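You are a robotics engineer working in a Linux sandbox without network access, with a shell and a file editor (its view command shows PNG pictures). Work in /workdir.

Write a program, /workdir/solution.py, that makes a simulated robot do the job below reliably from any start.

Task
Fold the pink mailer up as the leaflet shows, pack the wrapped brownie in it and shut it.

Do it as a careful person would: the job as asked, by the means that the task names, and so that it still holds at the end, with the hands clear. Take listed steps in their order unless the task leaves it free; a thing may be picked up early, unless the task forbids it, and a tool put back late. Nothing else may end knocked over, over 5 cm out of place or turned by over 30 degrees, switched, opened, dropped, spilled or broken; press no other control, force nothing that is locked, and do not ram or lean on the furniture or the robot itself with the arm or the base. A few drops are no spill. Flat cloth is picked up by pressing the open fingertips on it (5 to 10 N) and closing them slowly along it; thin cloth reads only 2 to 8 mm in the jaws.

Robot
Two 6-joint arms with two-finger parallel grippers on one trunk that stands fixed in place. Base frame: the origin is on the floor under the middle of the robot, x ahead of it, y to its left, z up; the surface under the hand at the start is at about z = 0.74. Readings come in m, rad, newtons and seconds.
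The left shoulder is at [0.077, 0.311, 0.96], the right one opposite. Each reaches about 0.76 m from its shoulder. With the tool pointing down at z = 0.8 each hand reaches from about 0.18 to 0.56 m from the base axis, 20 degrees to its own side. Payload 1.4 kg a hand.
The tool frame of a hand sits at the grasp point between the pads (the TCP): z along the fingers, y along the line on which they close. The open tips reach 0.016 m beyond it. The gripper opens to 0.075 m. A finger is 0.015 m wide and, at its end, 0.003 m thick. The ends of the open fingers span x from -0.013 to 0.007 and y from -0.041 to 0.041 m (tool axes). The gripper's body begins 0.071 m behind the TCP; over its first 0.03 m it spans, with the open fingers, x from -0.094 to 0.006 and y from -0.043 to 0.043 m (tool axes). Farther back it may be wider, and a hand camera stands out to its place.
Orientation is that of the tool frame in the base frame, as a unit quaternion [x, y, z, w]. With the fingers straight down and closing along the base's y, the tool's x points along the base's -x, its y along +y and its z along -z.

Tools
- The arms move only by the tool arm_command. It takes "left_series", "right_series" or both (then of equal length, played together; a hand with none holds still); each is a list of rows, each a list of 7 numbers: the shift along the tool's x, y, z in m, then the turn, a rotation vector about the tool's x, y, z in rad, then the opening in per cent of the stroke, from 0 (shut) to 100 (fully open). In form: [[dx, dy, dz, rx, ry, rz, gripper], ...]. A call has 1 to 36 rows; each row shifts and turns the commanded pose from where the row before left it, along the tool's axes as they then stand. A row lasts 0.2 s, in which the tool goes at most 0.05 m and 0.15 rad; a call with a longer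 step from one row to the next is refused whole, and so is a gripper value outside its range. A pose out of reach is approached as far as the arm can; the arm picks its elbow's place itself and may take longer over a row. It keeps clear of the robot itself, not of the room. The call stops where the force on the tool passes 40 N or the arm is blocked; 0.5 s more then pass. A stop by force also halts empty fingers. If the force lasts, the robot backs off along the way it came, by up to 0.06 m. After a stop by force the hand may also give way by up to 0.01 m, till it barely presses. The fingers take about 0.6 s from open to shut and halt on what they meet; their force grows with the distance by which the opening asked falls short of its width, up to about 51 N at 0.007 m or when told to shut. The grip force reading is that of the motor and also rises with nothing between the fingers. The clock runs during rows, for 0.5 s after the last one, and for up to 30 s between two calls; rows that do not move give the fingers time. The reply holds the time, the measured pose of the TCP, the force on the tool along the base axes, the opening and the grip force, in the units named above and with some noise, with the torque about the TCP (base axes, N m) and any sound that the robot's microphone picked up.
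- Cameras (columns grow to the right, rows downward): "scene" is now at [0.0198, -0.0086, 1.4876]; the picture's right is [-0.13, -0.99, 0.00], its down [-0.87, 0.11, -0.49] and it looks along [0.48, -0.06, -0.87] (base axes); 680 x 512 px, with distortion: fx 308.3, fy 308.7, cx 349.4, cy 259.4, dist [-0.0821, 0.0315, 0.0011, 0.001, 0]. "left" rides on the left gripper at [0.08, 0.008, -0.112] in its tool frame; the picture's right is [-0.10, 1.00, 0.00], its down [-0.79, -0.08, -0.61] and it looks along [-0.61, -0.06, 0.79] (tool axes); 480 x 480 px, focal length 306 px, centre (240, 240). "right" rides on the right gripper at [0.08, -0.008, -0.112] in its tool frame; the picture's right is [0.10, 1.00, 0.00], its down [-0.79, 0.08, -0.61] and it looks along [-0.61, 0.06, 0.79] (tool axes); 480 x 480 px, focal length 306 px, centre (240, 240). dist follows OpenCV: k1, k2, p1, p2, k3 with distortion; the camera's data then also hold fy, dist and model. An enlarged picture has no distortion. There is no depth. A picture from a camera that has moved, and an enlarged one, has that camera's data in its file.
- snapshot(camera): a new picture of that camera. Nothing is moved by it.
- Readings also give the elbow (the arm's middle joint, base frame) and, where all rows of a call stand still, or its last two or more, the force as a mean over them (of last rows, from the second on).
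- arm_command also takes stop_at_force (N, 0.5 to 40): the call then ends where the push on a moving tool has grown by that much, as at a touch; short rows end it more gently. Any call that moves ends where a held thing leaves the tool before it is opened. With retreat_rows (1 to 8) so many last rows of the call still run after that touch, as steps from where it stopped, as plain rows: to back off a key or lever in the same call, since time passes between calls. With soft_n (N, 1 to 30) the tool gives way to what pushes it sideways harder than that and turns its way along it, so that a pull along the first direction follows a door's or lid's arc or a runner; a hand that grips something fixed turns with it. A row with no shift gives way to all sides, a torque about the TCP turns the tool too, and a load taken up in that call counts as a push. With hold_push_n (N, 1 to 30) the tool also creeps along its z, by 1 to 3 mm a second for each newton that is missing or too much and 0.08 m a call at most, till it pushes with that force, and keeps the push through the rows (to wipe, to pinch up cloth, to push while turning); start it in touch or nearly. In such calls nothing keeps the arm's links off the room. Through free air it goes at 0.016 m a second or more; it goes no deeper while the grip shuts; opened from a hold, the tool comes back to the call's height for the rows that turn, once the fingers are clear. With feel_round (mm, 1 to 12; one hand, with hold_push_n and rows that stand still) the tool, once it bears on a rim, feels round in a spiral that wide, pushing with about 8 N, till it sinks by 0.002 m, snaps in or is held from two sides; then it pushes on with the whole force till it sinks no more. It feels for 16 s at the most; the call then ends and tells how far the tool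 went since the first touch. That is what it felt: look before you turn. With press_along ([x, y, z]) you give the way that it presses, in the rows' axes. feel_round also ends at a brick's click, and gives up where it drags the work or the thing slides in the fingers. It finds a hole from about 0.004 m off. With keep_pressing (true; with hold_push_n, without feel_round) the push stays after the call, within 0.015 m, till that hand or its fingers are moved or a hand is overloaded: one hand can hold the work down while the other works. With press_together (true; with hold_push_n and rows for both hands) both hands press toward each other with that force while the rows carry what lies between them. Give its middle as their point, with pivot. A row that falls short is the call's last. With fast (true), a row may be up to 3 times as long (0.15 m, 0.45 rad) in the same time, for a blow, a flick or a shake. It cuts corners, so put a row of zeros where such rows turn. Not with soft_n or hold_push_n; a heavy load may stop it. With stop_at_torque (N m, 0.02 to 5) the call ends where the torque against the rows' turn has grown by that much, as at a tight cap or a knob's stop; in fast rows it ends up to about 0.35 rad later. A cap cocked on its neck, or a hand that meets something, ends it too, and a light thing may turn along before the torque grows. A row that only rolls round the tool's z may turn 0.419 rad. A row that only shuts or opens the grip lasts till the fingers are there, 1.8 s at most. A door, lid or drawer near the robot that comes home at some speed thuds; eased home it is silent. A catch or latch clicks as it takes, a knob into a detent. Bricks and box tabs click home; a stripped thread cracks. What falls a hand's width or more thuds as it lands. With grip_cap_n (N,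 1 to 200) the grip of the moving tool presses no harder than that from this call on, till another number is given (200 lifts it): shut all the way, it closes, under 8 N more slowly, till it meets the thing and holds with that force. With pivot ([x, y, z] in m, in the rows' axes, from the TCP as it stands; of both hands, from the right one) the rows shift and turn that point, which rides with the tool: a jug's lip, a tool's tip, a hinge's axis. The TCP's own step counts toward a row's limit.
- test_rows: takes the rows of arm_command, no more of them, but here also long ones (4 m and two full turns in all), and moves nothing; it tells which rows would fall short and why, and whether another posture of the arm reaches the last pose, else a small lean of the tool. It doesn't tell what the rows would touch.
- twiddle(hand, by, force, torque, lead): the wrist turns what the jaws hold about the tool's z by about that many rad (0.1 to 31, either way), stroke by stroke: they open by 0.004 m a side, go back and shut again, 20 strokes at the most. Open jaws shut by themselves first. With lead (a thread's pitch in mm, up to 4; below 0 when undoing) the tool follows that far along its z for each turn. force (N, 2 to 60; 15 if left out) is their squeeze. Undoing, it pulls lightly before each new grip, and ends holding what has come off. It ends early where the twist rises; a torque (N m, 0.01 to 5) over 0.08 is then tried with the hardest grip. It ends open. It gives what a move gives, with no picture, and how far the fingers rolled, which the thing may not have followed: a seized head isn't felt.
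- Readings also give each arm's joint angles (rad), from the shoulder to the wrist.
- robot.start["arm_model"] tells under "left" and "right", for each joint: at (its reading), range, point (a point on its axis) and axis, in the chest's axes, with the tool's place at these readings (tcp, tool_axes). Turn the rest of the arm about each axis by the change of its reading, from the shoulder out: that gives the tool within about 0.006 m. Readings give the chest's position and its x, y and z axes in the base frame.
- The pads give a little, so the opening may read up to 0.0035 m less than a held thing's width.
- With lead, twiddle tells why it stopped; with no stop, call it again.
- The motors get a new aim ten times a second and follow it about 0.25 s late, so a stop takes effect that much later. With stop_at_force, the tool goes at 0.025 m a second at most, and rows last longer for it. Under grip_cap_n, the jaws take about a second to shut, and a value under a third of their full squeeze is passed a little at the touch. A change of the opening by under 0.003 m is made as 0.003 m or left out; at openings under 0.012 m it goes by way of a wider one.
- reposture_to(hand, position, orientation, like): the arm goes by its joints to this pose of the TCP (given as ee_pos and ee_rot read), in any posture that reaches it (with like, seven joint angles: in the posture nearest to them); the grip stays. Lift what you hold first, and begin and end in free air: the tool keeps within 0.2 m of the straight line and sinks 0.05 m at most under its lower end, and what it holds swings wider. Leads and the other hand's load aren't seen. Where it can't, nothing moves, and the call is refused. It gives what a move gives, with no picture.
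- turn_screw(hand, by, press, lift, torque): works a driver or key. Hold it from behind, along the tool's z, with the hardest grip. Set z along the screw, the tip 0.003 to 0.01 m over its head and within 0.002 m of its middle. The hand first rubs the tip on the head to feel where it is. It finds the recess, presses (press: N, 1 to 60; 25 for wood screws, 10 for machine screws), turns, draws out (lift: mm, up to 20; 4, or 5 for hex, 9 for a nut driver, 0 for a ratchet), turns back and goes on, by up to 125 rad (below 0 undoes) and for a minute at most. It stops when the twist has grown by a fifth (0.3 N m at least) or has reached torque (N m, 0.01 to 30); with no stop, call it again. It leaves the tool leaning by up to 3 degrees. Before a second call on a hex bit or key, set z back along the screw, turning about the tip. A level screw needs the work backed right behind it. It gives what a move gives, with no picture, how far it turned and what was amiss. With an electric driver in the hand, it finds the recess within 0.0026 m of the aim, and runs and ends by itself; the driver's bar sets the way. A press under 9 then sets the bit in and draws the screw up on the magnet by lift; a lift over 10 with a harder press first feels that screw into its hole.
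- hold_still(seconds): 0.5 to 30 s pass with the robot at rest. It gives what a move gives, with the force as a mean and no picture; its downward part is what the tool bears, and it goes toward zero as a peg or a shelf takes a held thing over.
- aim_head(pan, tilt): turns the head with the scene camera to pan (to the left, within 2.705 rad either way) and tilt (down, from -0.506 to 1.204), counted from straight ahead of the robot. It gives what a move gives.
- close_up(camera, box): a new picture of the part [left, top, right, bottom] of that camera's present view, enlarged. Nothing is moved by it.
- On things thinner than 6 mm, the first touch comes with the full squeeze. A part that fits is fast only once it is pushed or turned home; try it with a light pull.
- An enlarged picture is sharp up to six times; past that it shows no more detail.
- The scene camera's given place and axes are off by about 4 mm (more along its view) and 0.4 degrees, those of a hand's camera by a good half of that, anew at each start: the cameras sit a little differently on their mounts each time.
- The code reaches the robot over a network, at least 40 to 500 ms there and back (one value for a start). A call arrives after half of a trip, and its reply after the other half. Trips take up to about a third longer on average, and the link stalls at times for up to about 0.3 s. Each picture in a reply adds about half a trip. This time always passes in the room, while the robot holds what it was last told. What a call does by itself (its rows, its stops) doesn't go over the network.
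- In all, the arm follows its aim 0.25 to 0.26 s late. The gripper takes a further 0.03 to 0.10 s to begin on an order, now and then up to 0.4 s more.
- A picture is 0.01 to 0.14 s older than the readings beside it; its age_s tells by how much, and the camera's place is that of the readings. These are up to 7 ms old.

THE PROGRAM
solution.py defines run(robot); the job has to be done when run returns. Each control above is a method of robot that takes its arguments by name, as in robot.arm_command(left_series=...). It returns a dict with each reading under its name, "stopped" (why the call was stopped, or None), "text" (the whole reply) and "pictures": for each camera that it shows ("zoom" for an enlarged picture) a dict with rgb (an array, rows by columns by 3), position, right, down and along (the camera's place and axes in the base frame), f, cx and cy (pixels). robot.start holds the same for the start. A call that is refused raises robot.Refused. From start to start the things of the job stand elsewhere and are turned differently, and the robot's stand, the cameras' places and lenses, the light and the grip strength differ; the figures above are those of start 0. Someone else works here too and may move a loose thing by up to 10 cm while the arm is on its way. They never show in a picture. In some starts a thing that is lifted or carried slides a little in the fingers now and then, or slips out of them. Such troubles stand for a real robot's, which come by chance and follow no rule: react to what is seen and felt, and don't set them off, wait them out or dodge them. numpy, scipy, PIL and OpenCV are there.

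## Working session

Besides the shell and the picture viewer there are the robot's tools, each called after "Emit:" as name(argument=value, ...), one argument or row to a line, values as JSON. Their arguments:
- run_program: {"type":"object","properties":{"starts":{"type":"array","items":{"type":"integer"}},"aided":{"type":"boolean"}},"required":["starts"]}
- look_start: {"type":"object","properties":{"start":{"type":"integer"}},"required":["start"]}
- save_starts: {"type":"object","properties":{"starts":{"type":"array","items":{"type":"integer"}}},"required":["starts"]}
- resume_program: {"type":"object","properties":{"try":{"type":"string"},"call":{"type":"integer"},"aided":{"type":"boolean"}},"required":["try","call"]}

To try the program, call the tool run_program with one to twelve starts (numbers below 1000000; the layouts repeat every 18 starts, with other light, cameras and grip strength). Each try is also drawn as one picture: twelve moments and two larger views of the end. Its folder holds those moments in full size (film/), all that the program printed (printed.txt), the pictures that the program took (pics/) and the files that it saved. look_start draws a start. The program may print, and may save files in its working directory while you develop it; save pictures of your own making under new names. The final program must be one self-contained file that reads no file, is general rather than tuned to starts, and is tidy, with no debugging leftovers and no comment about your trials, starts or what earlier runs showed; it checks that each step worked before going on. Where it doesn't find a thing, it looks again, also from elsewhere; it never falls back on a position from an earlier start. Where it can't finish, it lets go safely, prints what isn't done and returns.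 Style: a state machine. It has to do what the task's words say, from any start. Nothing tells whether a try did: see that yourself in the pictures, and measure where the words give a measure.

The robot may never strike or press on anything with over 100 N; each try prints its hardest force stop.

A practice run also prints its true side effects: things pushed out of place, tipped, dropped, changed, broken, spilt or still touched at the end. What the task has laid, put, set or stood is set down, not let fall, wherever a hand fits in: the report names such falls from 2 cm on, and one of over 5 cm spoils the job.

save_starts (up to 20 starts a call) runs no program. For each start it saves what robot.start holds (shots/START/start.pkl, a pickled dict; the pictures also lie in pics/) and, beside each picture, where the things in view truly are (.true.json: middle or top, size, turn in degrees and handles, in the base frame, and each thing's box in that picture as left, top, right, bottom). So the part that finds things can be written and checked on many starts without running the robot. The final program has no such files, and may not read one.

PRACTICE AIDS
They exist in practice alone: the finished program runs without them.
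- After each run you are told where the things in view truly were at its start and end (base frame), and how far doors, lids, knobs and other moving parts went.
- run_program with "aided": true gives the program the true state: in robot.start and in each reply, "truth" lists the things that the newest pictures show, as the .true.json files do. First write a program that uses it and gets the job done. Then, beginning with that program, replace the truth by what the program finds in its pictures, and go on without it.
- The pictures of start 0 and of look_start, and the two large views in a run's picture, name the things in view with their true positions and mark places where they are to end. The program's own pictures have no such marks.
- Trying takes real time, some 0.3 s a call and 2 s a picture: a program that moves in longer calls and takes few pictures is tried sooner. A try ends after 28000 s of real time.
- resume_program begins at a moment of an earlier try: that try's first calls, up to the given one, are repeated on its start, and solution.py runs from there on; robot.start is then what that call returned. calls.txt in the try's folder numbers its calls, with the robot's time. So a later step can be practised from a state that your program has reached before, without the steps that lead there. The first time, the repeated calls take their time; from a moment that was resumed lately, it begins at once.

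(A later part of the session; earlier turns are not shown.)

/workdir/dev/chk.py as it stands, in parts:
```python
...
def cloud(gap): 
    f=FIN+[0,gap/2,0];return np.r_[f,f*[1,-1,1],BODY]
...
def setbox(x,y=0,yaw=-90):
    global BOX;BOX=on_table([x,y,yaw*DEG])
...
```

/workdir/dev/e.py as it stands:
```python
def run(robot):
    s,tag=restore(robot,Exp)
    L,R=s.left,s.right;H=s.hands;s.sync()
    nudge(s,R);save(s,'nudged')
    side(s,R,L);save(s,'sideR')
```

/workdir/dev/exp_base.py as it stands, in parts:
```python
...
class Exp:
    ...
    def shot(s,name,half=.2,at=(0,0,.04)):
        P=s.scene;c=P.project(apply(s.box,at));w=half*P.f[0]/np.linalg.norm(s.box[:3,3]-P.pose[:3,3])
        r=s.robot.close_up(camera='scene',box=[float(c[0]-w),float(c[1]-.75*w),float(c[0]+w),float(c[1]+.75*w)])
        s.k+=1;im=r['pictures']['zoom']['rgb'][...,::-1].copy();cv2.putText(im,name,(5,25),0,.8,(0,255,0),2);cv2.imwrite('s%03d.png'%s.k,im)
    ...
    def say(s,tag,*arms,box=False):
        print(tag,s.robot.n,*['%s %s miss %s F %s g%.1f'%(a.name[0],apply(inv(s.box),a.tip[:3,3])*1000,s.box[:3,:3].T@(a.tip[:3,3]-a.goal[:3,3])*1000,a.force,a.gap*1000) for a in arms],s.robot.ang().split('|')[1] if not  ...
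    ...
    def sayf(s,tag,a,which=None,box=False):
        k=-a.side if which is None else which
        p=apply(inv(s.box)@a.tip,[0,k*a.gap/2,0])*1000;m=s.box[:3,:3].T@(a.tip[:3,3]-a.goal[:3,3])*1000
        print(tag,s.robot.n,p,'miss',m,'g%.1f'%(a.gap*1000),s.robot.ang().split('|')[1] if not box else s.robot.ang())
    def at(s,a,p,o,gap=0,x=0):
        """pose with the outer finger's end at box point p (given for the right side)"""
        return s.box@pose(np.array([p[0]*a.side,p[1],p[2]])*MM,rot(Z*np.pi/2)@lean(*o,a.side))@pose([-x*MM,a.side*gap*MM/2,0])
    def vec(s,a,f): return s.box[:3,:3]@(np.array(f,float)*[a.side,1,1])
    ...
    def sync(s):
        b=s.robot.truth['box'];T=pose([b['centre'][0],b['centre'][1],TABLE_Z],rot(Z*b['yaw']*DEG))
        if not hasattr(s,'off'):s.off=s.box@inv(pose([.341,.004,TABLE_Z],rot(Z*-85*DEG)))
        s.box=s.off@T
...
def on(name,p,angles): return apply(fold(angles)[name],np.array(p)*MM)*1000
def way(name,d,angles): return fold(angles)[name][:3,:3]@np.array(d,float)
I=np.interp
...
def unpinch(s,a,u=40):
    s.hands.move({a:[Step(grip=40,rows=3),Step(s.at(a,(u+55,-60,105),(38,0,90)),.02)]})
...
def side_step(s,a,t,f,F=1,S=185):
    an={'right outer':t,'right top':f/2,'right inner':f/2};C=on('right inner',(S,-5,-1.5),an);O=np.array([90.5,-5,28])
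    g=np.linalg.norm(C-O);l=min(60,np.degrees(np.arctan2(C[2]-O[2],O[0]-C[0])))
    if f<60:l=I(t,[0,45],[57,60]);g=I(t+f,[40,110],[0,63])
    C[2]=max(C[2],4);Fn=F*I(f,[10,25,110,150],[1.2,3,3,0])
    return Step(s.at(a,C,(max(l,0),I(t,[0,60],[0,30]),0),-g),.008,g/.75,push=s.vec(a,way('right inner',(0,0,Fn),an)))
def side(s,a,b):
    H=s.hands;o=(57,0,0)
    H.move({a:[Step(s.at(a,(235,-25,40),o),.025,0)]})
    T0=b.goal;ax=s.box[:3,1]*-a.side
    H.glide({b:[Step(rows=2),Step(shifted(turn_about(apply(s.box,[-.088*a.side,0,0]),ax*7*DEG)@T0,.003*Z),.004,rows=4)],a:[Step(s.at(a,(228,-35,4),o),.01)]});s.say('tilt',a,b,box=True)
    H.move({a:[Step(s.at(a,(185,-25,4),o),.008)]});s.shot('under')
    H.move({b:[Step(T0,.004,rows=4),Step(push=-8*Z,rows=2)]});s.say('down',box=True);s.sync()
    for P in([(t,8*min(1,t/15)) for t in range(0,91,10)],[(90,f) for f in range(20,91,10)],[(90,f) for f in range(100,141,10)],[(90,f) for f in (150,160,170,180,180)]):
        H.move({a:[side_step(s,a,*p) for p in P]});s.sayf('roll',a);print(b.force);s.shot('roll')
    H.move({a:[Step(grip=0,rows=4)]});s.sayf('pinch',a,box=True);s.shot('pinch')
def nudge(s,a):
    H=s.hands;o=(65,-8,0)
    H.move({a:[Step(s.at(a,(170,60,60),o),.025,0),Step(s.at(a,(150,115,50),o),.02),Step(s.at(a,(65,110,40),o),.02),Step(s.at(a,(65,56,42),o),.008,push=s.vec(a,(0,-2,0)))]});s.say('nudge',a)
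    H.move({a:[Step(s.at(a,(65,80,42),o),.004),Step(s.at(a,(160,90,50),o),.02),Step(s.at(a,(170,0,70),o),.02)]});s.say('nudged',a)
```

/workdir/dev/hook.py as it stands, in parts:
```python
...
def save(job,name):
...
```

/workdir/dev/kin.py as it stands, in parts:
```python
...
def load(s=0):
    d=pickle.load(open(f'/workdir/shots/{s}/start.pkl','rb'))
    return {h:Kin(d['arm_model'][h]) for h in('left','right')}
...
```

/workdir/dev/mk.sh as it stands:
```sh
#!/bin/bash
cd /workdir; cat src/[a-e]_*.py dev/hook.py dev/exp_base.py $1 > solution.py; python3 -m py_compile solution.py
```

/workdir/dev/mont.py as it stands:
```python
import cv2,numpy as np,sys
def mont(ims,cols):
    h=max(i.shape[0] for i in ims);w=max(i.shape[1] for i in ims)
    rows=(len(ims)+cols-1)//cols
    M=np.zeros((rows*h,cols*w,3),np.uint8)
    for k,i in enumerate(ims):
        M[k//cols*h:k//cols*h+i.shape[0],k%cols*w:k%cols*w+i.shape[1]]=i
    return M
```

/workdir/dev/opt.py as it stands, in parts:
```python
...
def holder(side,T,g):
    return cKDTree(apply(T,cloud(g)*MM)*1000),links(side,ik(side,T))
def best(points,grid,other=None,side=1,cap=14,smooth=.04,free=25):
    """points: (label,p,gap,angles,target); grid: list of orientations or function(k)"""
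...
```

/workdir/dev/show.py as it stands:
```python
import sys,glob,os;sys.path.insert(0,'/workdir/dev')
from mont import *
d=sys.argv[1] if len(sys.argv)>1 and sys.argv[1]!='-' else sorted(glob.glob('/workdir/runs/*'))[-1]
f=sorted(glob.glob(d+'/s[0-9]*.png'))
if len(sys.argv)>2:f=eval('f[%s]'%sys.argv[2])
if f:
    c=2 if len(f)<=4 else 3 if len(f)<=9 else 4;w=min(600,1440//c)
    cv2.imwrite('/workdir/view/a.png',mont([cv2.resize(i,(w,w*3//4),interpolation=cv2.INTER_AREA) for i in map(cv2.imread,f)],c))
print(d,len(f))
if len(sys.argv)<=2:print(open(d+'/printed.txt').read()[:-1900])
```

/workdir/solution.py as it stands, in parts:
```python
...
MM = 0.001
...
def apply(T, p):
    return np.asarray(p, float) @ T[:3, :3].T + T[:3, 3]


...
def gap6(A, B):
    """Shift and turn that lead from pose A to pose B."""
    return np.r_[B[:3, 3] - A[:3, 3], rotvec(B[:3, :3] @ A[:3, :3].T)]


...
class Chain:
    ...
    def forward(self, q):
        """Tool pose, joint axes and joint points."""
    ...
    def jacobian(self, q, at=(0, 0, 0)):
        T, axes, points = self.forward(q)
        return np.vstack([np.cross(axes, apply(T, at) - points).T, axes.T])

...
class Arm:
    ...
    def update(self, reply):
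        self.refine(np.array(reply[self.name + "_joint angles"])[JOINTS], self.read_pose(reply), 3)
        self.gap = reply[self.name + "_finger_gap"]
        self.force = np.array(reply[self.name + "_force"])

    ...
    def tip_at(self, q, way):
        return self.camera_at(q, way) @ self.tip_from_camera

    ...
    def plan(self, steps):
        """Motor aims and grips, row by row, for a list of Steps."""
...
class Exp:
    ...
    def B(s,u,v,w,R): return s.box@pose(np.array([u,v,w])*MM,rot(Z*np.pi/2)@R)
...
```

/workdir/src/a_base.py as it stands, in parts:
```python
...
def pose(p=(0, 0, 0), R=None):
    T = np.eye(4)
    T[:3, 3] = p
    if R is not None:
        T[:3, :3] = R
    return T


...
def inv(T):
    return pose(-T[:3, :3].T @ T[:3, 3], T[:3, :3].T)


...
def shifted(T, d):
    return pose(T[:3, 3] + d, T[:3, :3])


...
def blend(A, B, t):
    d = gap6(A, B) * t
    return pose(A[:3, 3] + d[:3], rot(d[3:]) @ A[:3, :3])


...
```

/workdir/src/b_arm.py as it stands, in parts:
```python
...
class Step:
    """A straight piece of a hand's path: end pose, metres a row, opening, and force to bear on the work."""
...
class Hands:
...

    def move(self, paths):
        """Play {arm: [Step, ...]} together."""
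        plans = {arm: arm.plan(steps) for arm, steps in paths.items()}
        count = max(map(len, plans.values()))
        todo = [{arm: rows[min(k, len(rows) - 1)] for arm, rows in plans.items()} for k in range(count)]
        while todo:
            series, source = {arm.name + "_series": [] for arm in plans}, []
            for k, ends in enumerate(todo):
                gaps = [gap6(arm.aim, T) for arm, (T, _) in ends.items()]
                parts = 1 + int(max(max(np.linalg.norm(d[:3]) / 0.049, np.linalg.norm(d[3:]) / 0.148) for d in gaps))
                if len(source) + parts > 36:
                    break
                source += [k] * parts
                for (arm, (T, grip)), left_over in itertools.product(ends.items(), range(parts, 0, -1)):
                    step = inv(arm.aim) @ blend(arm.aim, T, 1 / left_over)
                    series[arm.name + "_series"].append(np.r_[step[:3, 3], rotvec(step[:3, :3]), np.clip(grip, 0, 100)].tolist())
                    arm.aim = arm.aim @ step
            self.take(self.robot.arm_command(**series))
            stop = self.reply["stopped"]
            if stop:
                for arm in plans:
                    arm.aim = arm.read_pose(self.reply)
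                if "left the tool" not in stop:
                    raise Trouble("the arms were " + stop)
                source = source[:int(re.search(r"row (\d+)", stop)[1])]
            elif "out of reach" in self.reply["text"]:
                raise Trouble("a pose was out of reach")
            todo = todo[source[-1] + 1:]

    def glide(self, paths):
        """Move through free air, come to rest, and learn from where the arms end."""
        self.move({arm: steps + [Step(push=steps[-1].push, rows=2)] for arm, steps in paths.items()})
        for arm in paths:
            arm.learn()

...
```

View /workdir/view/a.png

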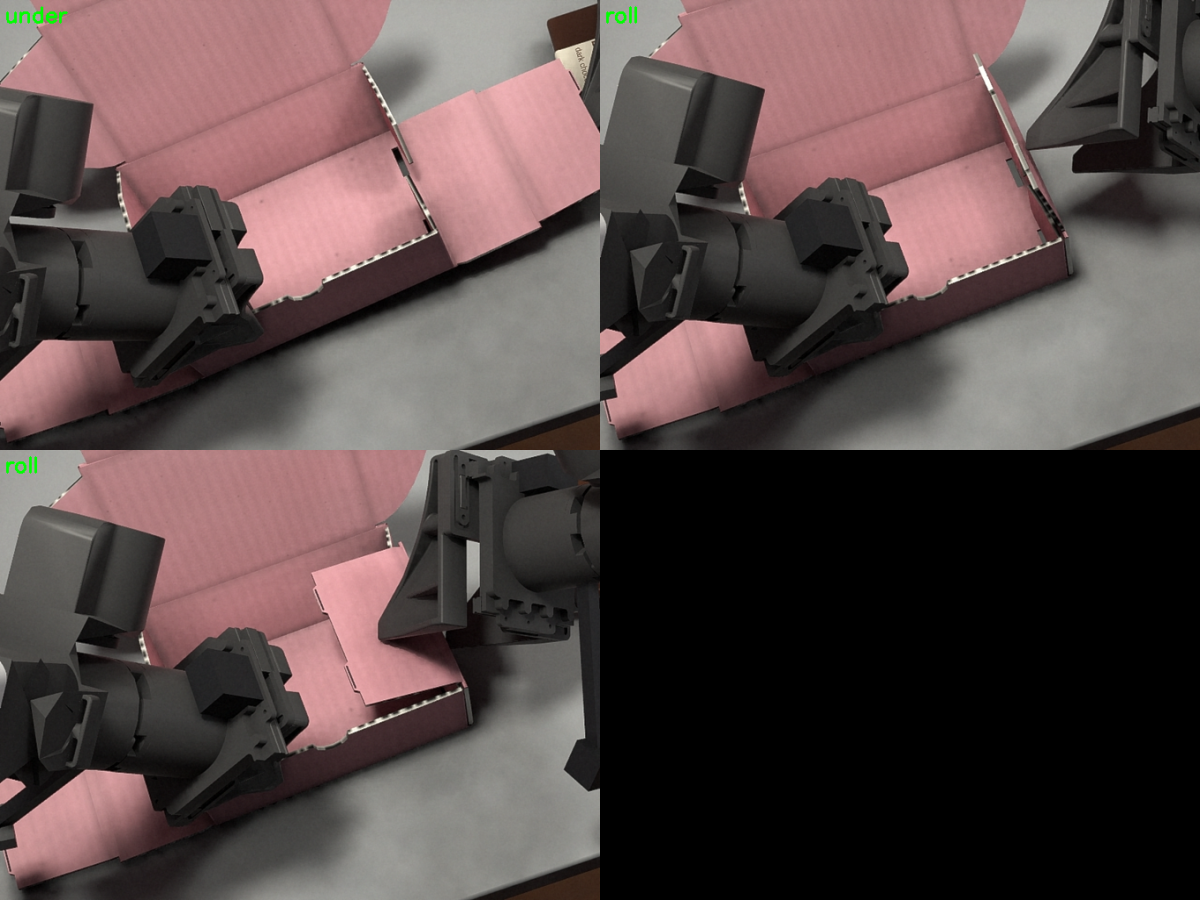

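```bash
cd /workdir; cat dev/lib.py; cat > dev/dry.py <<'E'
"""offline dry run of solution.py from a checkpoint: IK, joint margins, plate, hand-hand clearance"""
import sys,glob,pickle,os,traceback
exec(open('/workdir/dev/chk.py').read().split("if __name__")[0])
G={'__name__':'sol'};exec(open('/workdir/solution.py').read(),G)
f=sorted(glob.glob('/workdir/state/%s*.pkl'%sys.argv[1]),key=os.path.getmtime)[-1];d=pickle.load(open(f,'rb'))
def restore(robot,cls):
    job=cls.__new__(cls);job.__dict__.update(d['job']);spy=G['Spy'].__new__(G['Spy']);spy.__dict__.update(r=None,said={},n=d['n'],truth=d['truth'],t=0)
    H=G['Hands'].__new__(G['Hands']);arms=[]
    for a,c in zip(d['arms'],d['chains']):
        A=G['Arm'].__new__(G['Arm']);A.__dict__.update(a);A.chain=G['Chain'].__new__(G['Chain']);A.chain.__dict__.update(c);arms.append(A)
    H.left,H.right=arms;H.both=tuple(arms);H.robot=spy;job.hands=H;job.robot=spy;job.left,job.right=arms;H.reply={'text':''};return job,'x'
def body(a,q,g):
    P=apply(a.tip_at(q,0),cloud(g*.75)[::3]*MM)*1000;_,ax,pt=a.chain.forward(q);pt=pt*1000;c=[]
    for t in np.linspace(0,1,8):c.append([*(pt[2]+(pt[3]-pt[2])*t),35])
    for t in(-15,0,15):c.append([*(pt[4]+ax[4]*t),33])
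    c.append([*((pt[3]+pt[4])/2),35]);return np.r_[np.c_[P,np.zeros(len(P))],c]
N=[0]
def move(H,paths):
    N[0]+=1;tr={}
    for a,steps in paths.items():
        q=a.q;rows=a.plan(steps);L=[]
        for T,g in rows:
            for _ in range(4):q=q+np.linalg.lstsq(a.chain.jacobian(q),gap6(a.chain.forward(q)[0],T),rcond=None)[0]
            L.append((q,g))
        tr[a]=L;a.q=a.planned;a.gap=a.grip*.00075
    n=max(map(len,tr.values()));hh=pl=tb=999;jm=(9,0)
    for k in list(range(0,n,2))+[n-1]:
        S=[tr[a][min(k,len(tr[a])-1)] if a in tr else (a.q,a.grip) for a in H.both];A,B=[body(a,*x) for a,x in zip(H.both,S)]
        hh=min(hh,(np.linalg.norm(A[:,None,:3]-B[None,:,:3],axis=2)-A[:,None,3]-B[None,:,3]).min())
        for W in(A,B):pl=min(pl,np.hypot(np.maximum(W[:,0]-150,0),np.maximum(np.maximum(W[:,2]-900,800-W[:,2]),0))[W[:,3]==0].min())
        for a,(q,g) in zip(H.both,S):
            m=np.minimum(q-a.chain.low,a.chain.high-q);jm=min(jm,(m.min(),a.name[0]+str(m.argmin()+1)))
    w=('hand%.0f '%hh if hh<28 else '')+('plate%.0f '%pl if pl<20 else '')+('J%s:%.2f'%jm[::-1] if jm[0]<.1 else '')
    if w:print('move',N[0],'line',[x.lineno for x in traceback.extract_stack()[-4:-1]],w)
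G['restore']=restore;G['save']=lambda *a:None;G['Hands'].move=move;G['Hands'].place=G['Hands'].glide;G['Arm'].learn=lambda s:None
for k in('shot','say','sayf','sync'):setattr(G['Exp'],k,lambda *a,**k:None)
G['print']=lambda *a,**k:None
G['run'](None);print('dry ok',N[0],'moves')
E
cat > dev/t.py <<'E'
exec(open('/workdir/dev/opt.py').read())
setbox(.392,.004,-86)
an={'front':90,'back':68,'right front ear':90,'left front ear':90,'right back ear':87,'left back ear':87}
oth=holder(-1,P((40,-56.5,30),(38,0,90),-1),3)
grid=list(itertools.product((30,40,50,60),(-10,0,10,20,30),(-30,0,30,60,90)))
pts=[('a',(150,100,50),0,an,()),('b',(75,100,45),0,an,('back',)),('c',(75,56,42),0,{**an,'back':93},('back',))]
best(pts,grid,oth)
E
python3 dev/t.py
```

```text
import glob,pickle,sys,json
for f in sorted(glob.glob('/workdir/src/[a-e]_*.py')): exec(compile(open(f).read(),f,'exec'))
np.set_printoptions(precision=1,suppress=True,linewidth=200)
a [150 100  50] [ 60.   0. -30.] tab 18
b [ 75 100  45] [ 60.   0. -30.] right wing 7
c [75 56 42] [ 60. -10. -30.] right back ear -1
```

```bash
cd /workdir; python3 - <<'E'
s=open('dev/exp_base.py').read()
i=s.index('def nudge')
s=s[:i]+'''def nudge(s,a):
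    H=s.hands;o=(56,3,-20)
    H.move({a:[Step(s.at(a,(165,50,60),o),.025,0),Step(s.at(a,(140,95,45),o),.02),Step(s.at(a,(72,92,40),o),.02),Step(s.at(a,(72,57,42),o),.008,push=s.vec(a,(0,-2,0)))]});s.say('nudge',a)
    H.move({a:[Step(s.at(a,(72,75,42),o),.004),Step(s.at(a,(150,80,50),o),.02),Step(s.at(a,(170,0,70),o),.02)]});s.say('nudged',a)
'''
open('dev/exp_base.py','w').write(s)
E
dev/mk.sh dev/e.py; python3 dev/dry.py ears_173
```

```text
dry ok 11 moves
```

Emit:
resume_program(
  try="034_start5",
  call=173,
  aided=true,
)

```text
start 5: the program crashed; ended at 445 s after 2 calls; force stops 0; side effects: mailer front is still touched; mailer back is still touched; mailer right dust is still touched; picture: runs/037_start5/film.png
truly, at the start (base frame, m): pink mailer middle [0.341, 0.004, 0.741], turned -85.0 degrees; wrapped brownie middle [0.446, -0.252, 0.754], turned -179.0 degrees; pink mailer inside top [0.345, 0.005, 0.743], turned -85.0 degrees; pink mailer left outer wall middle [0.33, 0.121, 0.741], turned to -0.0 degrees (shut 90.0, open 0.0); pink mailer left wall top middle [0.327, 0.153, 0.741], turned to 0.0 degrees (shut 90.0, open 0.0); pink mailer left front ear middle [0.247, 0.106, 0.741], turned to -0.0 degrees (shut 90.0, open 0.0); pink mailer left inner wall middle [0.324, 0.185, 0.741], turned to 0.0 degrees (shut 90.0, open 0.0); pink mailer left back ear middle [0.415, 0.121, 0.741], turned to 0.0 degrees (shut 90.0, open 0.0); pink mailer front wall middle [0.256, -0.003, 0.741], turned to 0.0 degrees (shut 90.0, open 0.0); pink mailer back wall middle [0.426, 0.012, 0.741], turned to -0.0 degrees (shut 90.0, open 0.0); pink mailer left lid wing middle [0.501, 0.117, 0.741], turned to 0.0 degrees (shut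 90.0, open 0.0); pink mailer lid middle [0.509, 0.02, 0.741], turned to -0.0 degrees (shut 90.0, open 0.0); pink mailer right outer wall middle [0.351, -0.113, 0.741], turned to -0.0 degrees (shut 90.0, open 0.0); pink mailer right front ear middle [0.267, -0.113, 0.741], turned to -0.0 degrees (shut 90.0, open 0.0); pink mailer right back ear middle [0.434, -0.098, 0.741], turned to 0.0 degrees (shut 90.0, open 0.0); pink mailer right wall top middle [0.354, -0.145, 0.741], turned to 0.0 degrees (shut 90.0, open 0.0)
truly, at the end (base frame, m): pink mailer middle [0.39, 0.001, 0.741], turned -86.0 degrees; wrapped brownie middle [0.446, -0.252, 0.754], turned -179.0 degrees; pink mailer inside top [0.394, 0.001, 0.743], turned -86.0 degrees; pink mailer right back ear middle [0.428, -0.083, 0.769], turned to 86.5 degrees (shut 90.0, open 0.0); pink mailer left front ear middle [0.352, 0.082, 0.769], turned to 92.4 degrees (shut 90.0, open 0.0); pink mailer front wall middle [0.334, -0.004, 0.77], turned to 89.9 degrees (shut 90.0, open 0.0); pink mailer right lid wing middle [0.462, -0.092, 0.855], turned to -13.7 degrees (shut 90.0, open 0.0); pink mailer right outer wall middle [0.399, -0.116, 0.742], turned to 0.1 degrees (shut 90.0, open 0.0); pink mailer back wall middle [0.446, 0.005, 0.771], turned to 91.2 degrees (shut 90.0, open 0.0); pink mailer left back ear middle [0.414, 0.089, 0.769], turned to 86.5 degrees (shut 90.0, open 0.0); pink mailer right front ear middle [0.365, -0.085, 0.769], turned to 92.8 degrees (shut 90.0, open 0.0); pink mailer left outer wall middle [0.381, 0.118, 0.742], turned to 0.7 degrees (shut 90.0, open 0.0); pink mailer right wall top middle [0.402, -0.149, 0.742], turned to 0.7 degrees (shut 90.0, open 0.0); pink mailer lid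 middle [0.45, 0.005, 0.854], turned to -5.7 degrees (shut 90.0, open 0.0); pink mailer right inner wall middle [0.404, -0.18, 0.742], turned to -0.0 degrees (shut 90.0, open 0.0); pink mailer left wall top middle [0.379, 0.15, 0.742], turned to 0.5 degrees (shut 90.0, open 0.0)
truly, parts that move: pink mailer left outer wall turns from 90 (shut) to 0 (open) degrees: -0 at the start, -0 to 0.7 on the way, 0.7 at the end; pink mailer left wall top turns from 90 (shut) to 0 (open) degrees: 0 at the start, 0 to 0.5 on the way, 0.5 at the end; pink mailer left front ear turns from 90 (shut) to 0 (open) degrees: -0 at the start, -0 to 92.4 on the way, 92.4 at the end; pink mailer left inner wall turns from 90 (shut) to 0 (open) degrees: 0 at the start, 0 to 0 on the way, -0 at the end; pink mailer left back ear turns from 90 (shut) to 0 (open) degrees: 0 at the start, 0 to 86.5 on the way, 86.5 at the end; pink mailer front wall turns from 90 (shut) to 0 (open) degrees: 0 at the start, 0 to 89.9 on the way, 89.9 at the end; pink mailer back wall turns from 90 (shut) to 0 (open) degrees: -0 at the start, -0 to 91.2 on the way, 91.2 at the end; pink mailer left lid wing turns from 90 (shut) to 0 (open) degrees: 0 at the start, 0 to 0 on the way, 0 at the end
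restored /workdir/state/ears_173_438.7_240548506.pkl 0.0220
nudge 174 r [76.5 64.7 44. ] miss [4.5 7.7 2. ] F [12.9 -3.8 -5.6] g0.0  front=89.9 back=91.1 lid=-5.7 RFE=92.8 RBE=86.5 RW=-13.7 LFE=92.4 LBE=86.5 LW=14.5?
Traceback (most recent call last):
  File "solution.py", line 704, in run
    nudge(s,R);save(s,'nudged')
    ~~~~~^^^^^
  File "solution.py", line 700, in nudge
    H.move({a:[Step(s.at(a,(72,75,42),o),.004),Step(s.at(a,(150,80,50),o),.02),Step(s.at(a,(170,0,70),o),.02)]});s.say('nudged',a)
    ~~~~~~^^^^^^^^^^^^^^^^^^^^^^^^^^^^^^^^^^^^^^^^^^^^^^^^^^^^^^^^^^^^^^^^^^^^^^^^^^^^^^^^^^^^^^^^^^^^^^^^^^^^^^
  File "solution.py", line 284, in move
    self.take(self.robot.arm_command(**series))
              ~~~~~~~~~~~~~~~~~~~~~~^^^^^^^^^^
  File "solution.py", line 538, in g
    s.n+=1;r=f(**kw);s.eat(r)
             ~^^^^^^
Refused: row 13 steps farther than a row can; nothing moved
```

```bash
cd /workdir; python3 - <<'E'
s=open('src/b_arm.py').read()
s=s.replace("""                    step = inv(arm.aim) @ blend(arm.aim, T, 1 / left_over)
""","""                    aim = blend(arm.aim, T, 1 / left_over)
                    step, arm.aim = inv(arm.aim) @ aim, aim
""").replace("""                    arm.aim = arm.aim @ step
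""","")
open('src/b_arm.py','w').write(s)
E
cat > dev/t.py <<'E'
exec(open('/workdir/dev/opt.py').read())
setbox(.392,.004,-86)
an={'front':90,'back':68,'right front ear':90,'left front ear':90,'right back ear':87,'left back ear':87}
oth=holder(-1,P((40,-56.5,30),(38,0,90),-1),3)
grid=list(itertools.product((45,50,55,60),(-10,-5,0,10,20),(-60,-45,-30,-15,0,30)))
for w in(22,30):
  pts=[('a',(110,90,w),0,an,()),('b',(74,85,w),0,an,('back',)),('c',(74,60,w),0,{**an,'back':92},('back','right back ear'))]
  best(pts,grid,oth,smooth=.2)
grid=list(itertools.product((45,50,55,60,65),(0,10,20,30,40),(-45,-30,-15,0,30)))
pts=[('a',(72,25,62),0,an,('right back ear',)),('b',(72,12,42),0,{**an,'back':92},('right back ear',))]
best(pts,grid,oth,smooth=.2)
E
python3 dev/t.py
```

```text
a [110  90  22] [ 45.  -5. -30.] right wing 18
b [74 85 22] [ 45. -10. -30.] right wing 6
c [74 60 22] [ 45. -10. -30.] right wing 13
a [110  90  30] [ 50.  -5. -30.] tab 16
b [74 85 30] [ 50. -10. -30.] right wing 6
c [74 60 30] [ 50. -10. -30.] right wing 11
a [72 25 62] [ 55.  10. -45.] right back ear 23
b [72 12 42] [ 55.  10. -45.] right front ear 9
```

```bash
cd /workdir; python3 - <<'E'
s=open('dev/exp_base.py').read()
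i=s.index('def nudge')
s=s[:i]+'''def nudge(s,a):
    H=s.hands;o=(55,10,-45)
    H.move({a:[Step(s.at(a,(150,10,85),o),.025,0),Step(s.at(a,(72,20,80),o),.02),Step(s.at(a,(72,14,52),o),.005,push=-2*Z),Step(push=-2*Z)]});s.say('nudge',a)
    H.move({a:[Step(s.at(a,(72,14,75),o),.005),Step(s.at(a,(170,0,80),o),.02)]});s.say('nudged',a)
'''
open('dev/exp_base.py','w').write(s)
E
dev/mk.sh dev/e.py; python3 dev/dry.py ears_173
```

```text
dry ok 11 moves
```

Emit:
resume_program(
  try="034_start5",
  call=173,
  aided=true,
)

```text
start 5: the program ran to its end; ended at 479 s after 17 calls; force stops 0; side effects: mailer front is still touched; mailer right side is still touched; mailer right inner is still touched; picture: runs/038_start5/film.png
truly, at the start (base frame, m): pink mailer middle [0.341, 0.004, 0.741], turned -85.0 degrees; wrapped brownie middle [0.446, -0.252, 0.754], turned -179.0 degrees; pink mailer inside top [0.345, 0.005, 0.743], turned -85.0 degrees; pink mailer left outer wall middle [0.33, 0.121, 0.741], turned to -0.0 degrees (shut 90.0, open 0.0); pink mailer left wall top middle [0.327, 0.153, 0.741], turned to 0.0 degrees (shut 90.0, open 0.0); pink mailer left front ear middle [0.247, 0.106, 0.741], turned to -0.0 degrees (shut 90.0, open 0.0); pink mailer left inner wall middle [0.324, 0.185, 0.741], turned to 0.0 degrees (shut 90.0, open 0.0); pink mailer left back ear middle [0.415, 0.121, 0.741], turned to 0.0 degrees (shut 90.0, open 0.0); pink mailer front wall middle [0.256, -0.003, 0.741], turned to 0.0 degrees (shut 90.0, open 0.0); pink mailer back wall middle [0.426, 0.012, 0.741], turned to -0.0 degrees (shut 90.0, open 0.0); pink mailer left lid wing middle [0.501, 0.117, 0.741], turned to 0.0 degrees (shut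 90.0, open 0.0); pink mailer lid middle [0.509, 0.02, 0.741], turned to -0.0 degrees (shut 90.0, open 0.0); pink mailer right outer wall middle [0.351, -0.113, 0.741], turned to -0.0 degrees (shut 90.0, open 0.0); pink mailer right front ear middle [0.267, -0.113, 0.741], turned to -0.0 degrees (shut 90.0, open 0.0); pink mailer right back ear middle [0.434, -0.098, 0.741], turned to 0.0 degrees (shut 90.0, open 0.0); pink mailer right wall top middle [0.354, -0.145, 0.741], turned to 0.0 degrees (shut 90.0, open 0.0)
truly, at the end (base frame, m): pink mailer middle [0.394, 0.001, 0.741], turned -86.0 degrees; wrapped brownie middle [0.46, -0.203, 0.754], turned 177.0 degrees; pink mailer inside top [0.398, 0.001, 0.743], turned -86.0 degrees; pink mailer right wall top middle [0.4, -0.084, 0.802], turned to 54.5 degrees (shut 90.0, open 0.0); pink mailer right inner wall middle [0.4, -0.08, 0.775], turned to 123.2 degrees (shut 90.0, open 0.0); pink mailer right outer wall middle [0.4, -0.087, 0.771], turned to 90.5 degrees (shut 90.0, open 0.0); pink mailer right front ear middle [0.368, -0.086, 0.77], turned to 90.0 degrees (shut 90.0, open 0.0); pink mailer left front ear middle [0.355, 0.082, 0.77], turned to 92.3 degrees (shut 90.0, open 0.0); pink mailer front wall middle [0.337, -0.004, 0.77], turned to 88.8 degrees (shut 90.0, open 0.0); pink mailer right back ear middle [0.437, -0.081, 0.773], turned to 90.0 degrees (shut 90.0, open 0.0); pink mailer left outer wall middle [0.385, 0.118, 0.742], turned to 0.9 degrees (shut 90.0, open 0.0); pink mailer left back ear middle [0.424, 0.09, 0.773], turned to 86.4 degrees (shut 90.0, open 0.0); pink mailer right lid wing middle [0.477, -0.092, 0.854], turned to 0.0 degrees (shut 90.0, open 0.0); pink mailer back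 wall middle [0.455, 0.005, 0.77], turned to 79.8 degrees (shut 90.0, open 0.0); pink mailer left wall top middle [0.382, 0.15, 0.742], turned to 0.5 degrees (shut 90.0, open 0.0); pink mailer lid middle [0.469, 0.006, 0.853], turned to 0.6 degrees (shut 90.0, open 0.0)
truly, parts that move: pink mailer left outer wall turns from 90 (shut) to 0 (open) degrees: -0 at the start, -0 to 6.8 on the way, 0.9 at the end; pink mailer left wall top turns from 90 (shut) to 0 (open) degrees: 0 at the start, 0 to 0.5 on the way, 0.5 at the end; pink mailer left front ear turns from 90 (shut) to 0 (open) degrees: -0 at the start, -0 to 92.4 on the way, 92.3 at the end; pink mailer left inner wall turns from 90 (shut) to 0 (open) degrees: 0 at the start, 0 to 0 on the way, -0 at the end; pink mailer left back ear turns from 90 (shut) to 0 (open) degrees: 0 at the start, 0 to 86.5 on the way, 86.4 at the end; pink mailer front wall turns from 90 (shut) to 0 (open) degrees: 0 at the start, 0 to 89.8 on the way, 88.8 at the end; pink mailer back wall turns from 90 (shut) to 0 (open) degrees: -0 at the start, -0 to 79.8 on the way, 79.8 at the end; pink mailer left lid wing turns from 90 (shut) to 0 (open) degrees: 0 at the start, 0 to 14.5 on the way, 14.5 at the end
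restored /workdir/state/ears_173_438.7_240548506.pkl 0.0220
nudge 174 r [70.9  3.3 51.3] miss [ -1.1 -10.7  -0.7] F [-1.2 -2.4  8.2] g0.0  front=89.8 back=79.1 RFE=92.8 RBE=88.9 LFE=92.4 LBE=86.5 LW=14.5?
nudged 175 r [171.    3.3  80.3] miss [1.  3.3 0.3] F [-7.9  4.4  2.9] g0.0  back=75.7 RBE=86.6
== ckpt nudged call 175 t 447.4
tilt 177 r [224.9 -32.4  22.9] miss [-3.1  2.6 18.9] F [ 1.2 -4.2  9.4] g0.0 l [-44.3 -55.8  38.7] miss [-0.3  1.1  0.1] F [ 6.2 -3.2 -2.6] g2.4 box [0.39, 0.002, 0.754] -87.0 7 | front=87.2 LO=6.7
down 180 box [0.392, -0.001, 0.743] -87.0 1 | front=88.8 RO=14.1 RT=7.5 RI=6.6 LO=1.1
roll 181 [112.9  -7.3  52.4] miss [ 0.4 -2.2 -0.6] g52.4  RBE=89.2 RO=89.0
[-4.7  2.2  9.6]
roll 183 [91.6 -5.6 28.5] miss [ 1.3 -0.4  0.3] g54.8  RBE=99.5 RO=90.5 RT=67.6 RI=14.8
[-4.5  3.7  9.2]
roll 185 [90.6 -1.5 33.2] miss [-0.4  3.5  5.6] g34.5  RBE=92.6 RT=56.9 RI=72.9
[-4.2  3.5  9.5]
roll 187 [89.  -1.  35.1] miss [-2.7  4.   7.7] g14.3  back=78.3 RFE=90.8 RBE=89.4 RT=52.4 RI=113.8
[-3.3  2.9  8.9]
pinch 189 [87.8 -0.6 35.6] miss [-1.1  4.4  8.1] g8.6 box [0.394, 0.001, 0.741] -86.0 0 | RT=54.3 RI=123.2
== ckpt sideR call 190 t 478.4
```

```bash
cd /workdir; python3 dev/show.py - :; cut -c1-200 runs/038_start5/calls.txt | tail -20
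```

```text
/workdir/runs/038_start5 6
171 436.9 s arm_command
172 438.7 s arm_command
173 439.0 s close_up
174 444.1 s arm_command
175 447.4 s arm_command
176 449.4 s arm_command
177 452.4 s arm_command
178 454.7 s arm_command
179 454.9 s close_up
180 457.7 s arm_command
181 464.4 s arm_command
182 464.6 s close_up
183 468.8 s arm_command
184 469.0 s close_up
185 472.2 s arm_command
186 472.5 s close_up
187 476.2 s arm_command
188 476.5 s close_up
189 478.4 s arm_command
190 478.6 s close_up
```

View /workdir/view/a.png

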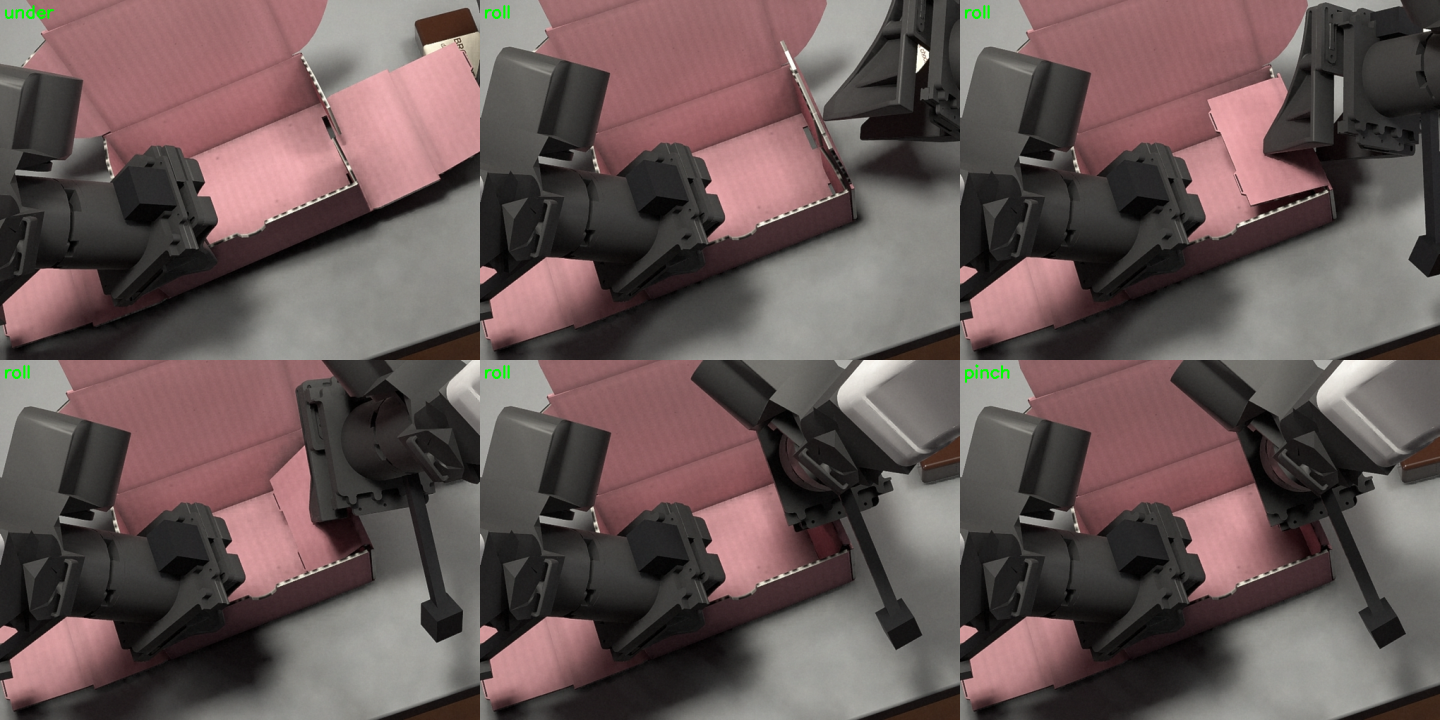

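```bash
cd /workdir; python3 - <<'E'
s=open('src/b_arm.py').read()
s=s.replace("def move(self, paths):","def move(self, paths, **options):").replace("self.robot.arm_command(**series)","self.robot.arm_command(**series, **options)")
open('src/b_arm.py','w').write(s)
s=open('dev/dry.py').read()
s=s.replace("def move(H,paths):","def move(H,paths,**k):")
open('dev/dry.py','w').write(s)
s=open('dev/exp_base.py').read()
i=s.index('def nudge')
s=s[:i]+'''def pinch_ears(s,a):
    H=s.hands;t0=s.A('back');n='right back ear'
    def st(t,**k): return Step(s.at(a,on(n,(119,86,1.5),{'back':t,n:90}),(0,45-(92-t)*.7,0)),.006,**k)
    k=st(t0);H.move({a:[Step(k.pose@pose([0,0,-.06]),.025,50)]});H.glide({a:[Step(k.pose,.015)]})
    H.move({a:[Step(grip=0,rows=6)]},grip_cap_n=4);s.say('ear',a)
    H.move({a:[st(t,push=s.vec(a,(0,-.5,-1))) for t in np.linspace(t0,94,5)[1:]]});s.say('set',a)
    o=(0,42,0)
    H.move({a:[Step(grip=25,rows=4),Step(s.at(a,(85.2,15,19),o),.008),Step(rows=2),Step(grip=0,rows=6)]});s.say('both',a)
    H.move({a:[Step(s.at(a,(85.2,14,13),o),.004,push=-4*Z,rows=3)]});s.say('drag',a)
    H.move({a:[Step(rows=3)]},grip_cap_n=200);s.say('firm',a);s.shot('ears')
'''
s=s.replace("if f<60:l=","if f<60:l=").replace("push=s.vec(a,way('right inner',(0,0,Fn),an))","push=s.vec(a,way('right inner',(I(f,[60,120,170],[0,2,4]),0,Fn),an))")
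s=s.replace("s.sayf('roll',a);print(b.force);s.shot('roll')","s.sayf('roll',a);s.shot('roll')").replace("Step(push=-8*Z,rows=2)]});s.say('down'","Step(push=-5*Z,rows=2)]});s.say('down'")
open('dev/exp_base.py','w').write(s)
E
cat > dev/e.py <<'E'
def run(robot):
    s,tag=restore(robot,Exp)
    L,R=s.left,s.right;H=s.hands;s.sync()
    pinch_ears(s,R);unpinch(s,L);s.say('free',box=True);s.sync();save(s,'earsR')
    side(s,L,R);save(s,'sideL')
E
dev/mk.sh dev/e.py; python3 dev/dry.py ears_173
```

```text
dry ok 17 moves
```

Emit:
resume_program(
  try="034_start5",
  call=173,
  aided=true,
)

```text
start 5: the program ran to its end; ended at 495 s after 24 calls; force stops 0; side effects: mailer right front ear is still touched; mailer right back ear is still touched; mailer left inner is still touched; picture: runs/039_start5/film.png
truly, at the start (base frame, m): pink mailer middle [0.341, 0.004, 0.741], turned -85.0 degrees; wrapped brownie middle [0.446, -0.252, 0.754], turned -179.0 degrees; pink mailer inside top [0.345, 0.005, 0.743], turned -85.0 degrees; pink mailer left outer wall middle [0.33, 0.121, 0.741], turned to -0.0 degrees (shut 90.0, open 0.0); pink mailer left wall top middle [0.327, 0.153, 0.741], turned to 0.0 degrees (shut 90.0, open 0.0); pink mailer left front ear middle [0.247, 0.106, 0.741], turned to -0.0 degrees (shut 90.0, open 0.0); pink mailer left inner wall middle [0.324, 0.185, 0.741], turned to 0.0 degrees (shut 90.0, open 0.0); pink mailer left back ear middle [0.415, 0.121, 0.741], turned to 0.0 degrees (shut 90.0, open 0.0); pink mailer front wall middle [0.256, -0.003, 0.741], turned to 0.0 degrees (shut 90.0, open 0.0); pink mailer back wall middle [0.426, 0.012, 0.741], turned to -0.0 degrees (shut 90.0, open 0.0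); pink mailer left lid wing middle [0.501, 0.117, 0.741], turned to 0.0 degrees (shut 90.0, open 0.0); pink mailer lid middle [0.509, 0.02, 0.741], turned to -0.0 degrees (shut 90.0, open 0.0); pink mailer right outer wall middle [0.351, -0.113, 0.741], turned to -0.0 degrees (shut 90.0, open 0.0); pink mailer right front ear middle [0.267, -0.113, 0.741], turned to -0.0 degrees (shut 90.0, open 0.0); pink mailer right back ear middle [0.434, -0.098, 0.741], turned to 0.0 degrees (shut 90.0, open 0.0); pink mailer right wall top middle [0.354, -0.145, 0.741], turned to 0.0 degrees (shut 90.0, open 0.0)
truly, at the end (base frame, m): pink mailer middle [0.404, -0.018, 0.741], turned -88.0 degrees; wrapped brownie middle [0.447, -0.259, 0.754], turned -178.0 degrees; pink mailer inside top [0.408, -0.018, 0.743], turned -88.0 degrees; pink mailer right back ear middle [0.437, -0.101, 0.768], turned to 92.1 degrees (shut 90.0, open 0.0); pink mailer right front ear middle [0.373, -0.103, 0.771], turned to 92.6 degrees (shut 90.0, open 0.0); pink mailer right outer wall middle [0.408, -0.136, 0.742], turned to 0.2 degrees (shut 90.0, open 0.0); pink mailer left front ear middle [0.368, 0.065, 0.771], turned to 92.5 degrees (shut 90.0, open 0.0); pink mailer left outer wall middle [0.401, 0.07, 0.771], turned to 90.5 degrees (shut 90.0, open 0.0); pink mailer left wall top middle [0.401, 0.069, 0.803], turned to 4.5 degrees (shut 90.0, open 0.0); pink mailer right wall top middle [0.409, -0.168, 0.742], turned to 0.7 degrees (shut 90.0, open 0.0); pink mailer left back ear middle [0.432, 0.067, 0.768], turned to 92.6 degrees (shut 90.0, open 0.0); pink mailer left inner wall middle [0.401, 0.065, 0.835], turned to 2.3 degrees (shut 90.0, open 0.0); pink mailer back wall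 middle [0.459, -0.016, 0.771], turned to 92.4 degrees (shut 90.0, open 0.0); pink mailer right inner wall middle [0.41, -0.2, 0.742], turned to 0.5 degrees (shut 90.0, open 0.0); pink mailer front wall middle [0.346, -0.02, 0.77], turned to 86.2 degrees (shut 90.0, open 0.0); pink mailer right lid wing middle [0.461, -0.115, 0.855], turned to 0.0 degrees (shut 90.0, open 0.0)
truly, parts that move: pink mailer left outer wall turns from 90 (shut) to 0 (open) degrees: -0 at the start, -0 to 90.8 on the way, 90.5 at the end; pink mailer left wall top turns from 90 (shut) to 0 (open) degrees: 0 at the start, -10.9 to 4.9 on the way, 4.5 at the end; pink mailer left front ear turns from 90 (shut) to 0 (open) degrees: -0 at the start, -0 to 100.8 on the way, 92.5 at the end; pink mailer left inner wall turns from 90 (shut) to 0 (open) degrees: 0 at the start, -10 to 4.3 on the way, 2.3 at the end; pink mailer left back ear turns from 90 (shut) to 0 (open) degrees: 0 at the start, 0 to 100.5 on the way, 92.6 at the end; pink mailer front wall turns from 90 (shut) to 0 (open) degrees: 0 at the start, 0 to 89.9 on the way, 86.2 at the end; pink mailer back wall turns from 90 (shut) to 0 (open) degrees: -0 at the start, -0 to 92.4 on the way, 92.4 at the end; pink mailer left lid wing turns from 90 (shut) to 0 (open) degrees: 0 at the start, 0 to 85.8 on the way, 85.8 at the end
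restored /workdir/state/ears_173_438.7_240548506.pkl 0.0220
ear 176 r [85.8 37.6 42.7] miss [0.6 0.9 0.9] F [-6.8 -2.2  2.6] g2.9  front=89.8 back=67.2 RFE=92.8 RBE=90.4 LFE=92.4 LBE=86.5 LW=14.5?
set 177 r [85.8 22.2 31.5] miss [0.6 1.5 2.9] F [ 1.7 -1.1  7.4] g2.9  back=89.6
both 178 r [86.  15.3 20.2] miss [0.8 0.3 1.2] F [-6.2 -5.4  4.8] g2.9  back=85.8 RFE=91.0
drag 179 r [86.7 11.5 13.3] miss [ 1.5 -2.5  0.3] F [ 0.  -0.5 10.3] g2.9  back=92.4
firm 180 r [86.6 12.6 14. ] miss [ 1.4 -1.4  1. ] F [-0.3 -1.3  8.1] g2.2  
free 182 box [0.39, 0.001, 0.742] -85.0 0 | 
== ckpt earsR call 182 t 461.8
tilt 184 l [-228.6  -36.3    2.4] miss [-0.6 -1.3 -1.6] F [1.8 2.4 3. ] g0.0 r [88.  10.4 15.3] miss [ 1.  -2.1 -0.9] F [ 4.9  5.  -5. ] g2.2 box [0.389, 0.0, 0.752] -85.0 6 | RO=5.6
down 187 box [0.393, 0.002, 0.743] -86.0 1 | RO=1.3 LO=8.5 LT=4.9 LI=4.3
roll 188 [-131.5   -1.6   39.8] miss [-18.1   5.  -14.1] g51.9  LBE=89.2 LW=20.2 LO=79.3 LT=-7.7 LI=-10.0
roll 190 [-112.    -2.    19.7] miss [-20.1   4.6  -8.7] g56.8  front=87.1 RFE=93.0 RBE=92.1 LW=59.5 LO=90.4 LT=-10.9
roll 192 [-97.1   5.5  48.7] miss [-7.3 10.6 20.5] g31.9  LFE=99.9 LBE=99.6 LW=85.7 LT=1.9 LI=1.1
roll 194 [-113.   -15.8   18. ] miss [-22.4 -10.7  -9.9] g12.1  LFE=92.5 LBE=92.6 LT=4.2
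pinch 196 [-108.2  -14.8   18.6] miss [-23.7  -9.8  -8.9] g0.0 box [0.404, -0.018, 0.741] -88.0 0 | 
== ckpt sideL call 197 t 494.2
```

```bash
cd /workdir; python3 dev/show.py - :
```

```text
/workdir/runs/039_start5 7
```

View /workdir/view/a.png

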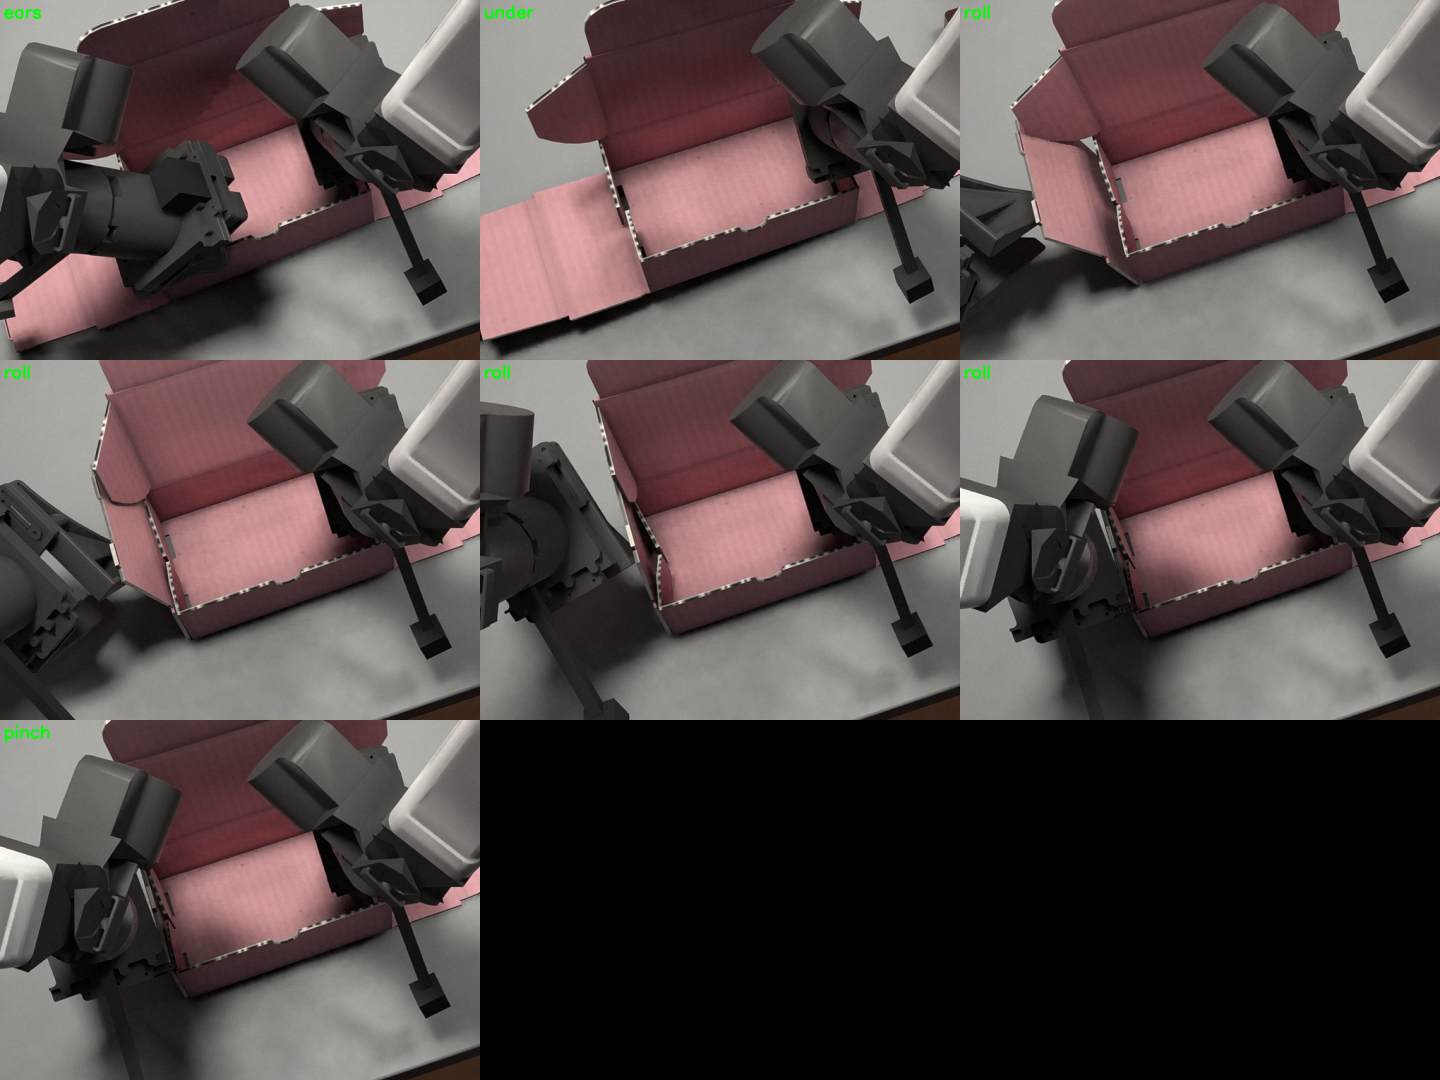

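```bash
cd /workdir
python3 - <<'E'
s=open('dev/exp_base.py').read()
s=s.replace("H.move({a:[Step(s.at(a,(85.2,14,13),o),.004,push=-4*Z,rows=3)]})","H.move({a:[Step(shifted(a.tip,-.003*Z),.004,push=-3*Z,rows=3)]})")
s+='''def clear_wing(s,a):
    H=s.hands;o=(35,35,0)
    H.move({a:[Step(s.at(a,(130,0,130),o),.025,0),Step(s.at(a,(116,40,122),o),.02),Step(s.at(a,(114,88,120),o),.008,push=s.vec(a,(0,2,0)))]});s.say('wing',a)
    H.move({a:[Step(s.at(a,(130,30,122),o),.015),Step(s.at(a,(190,0,90),o),.025)]});s.say('wing',a)
'''
open('dev/exp_base.py','w').write(s)
E
cat > dev/e.py <<'E'
def run(robot):
    s,tag=restore(robot,Exp)
    L,R=s.left,s.right;H=s.hands;s.sync()
    pinch_ears(s,R);unpinch(s,L);clear_wing(s,L);s.say('free',box=True);s.sync();save(s,'earsR')
    side(s,L,R);save(s,'sideL')
E
dev/mk.sh dev/e.py; python3 dev/dry.py ears_173
```

```text
dry ok 19 moves
```

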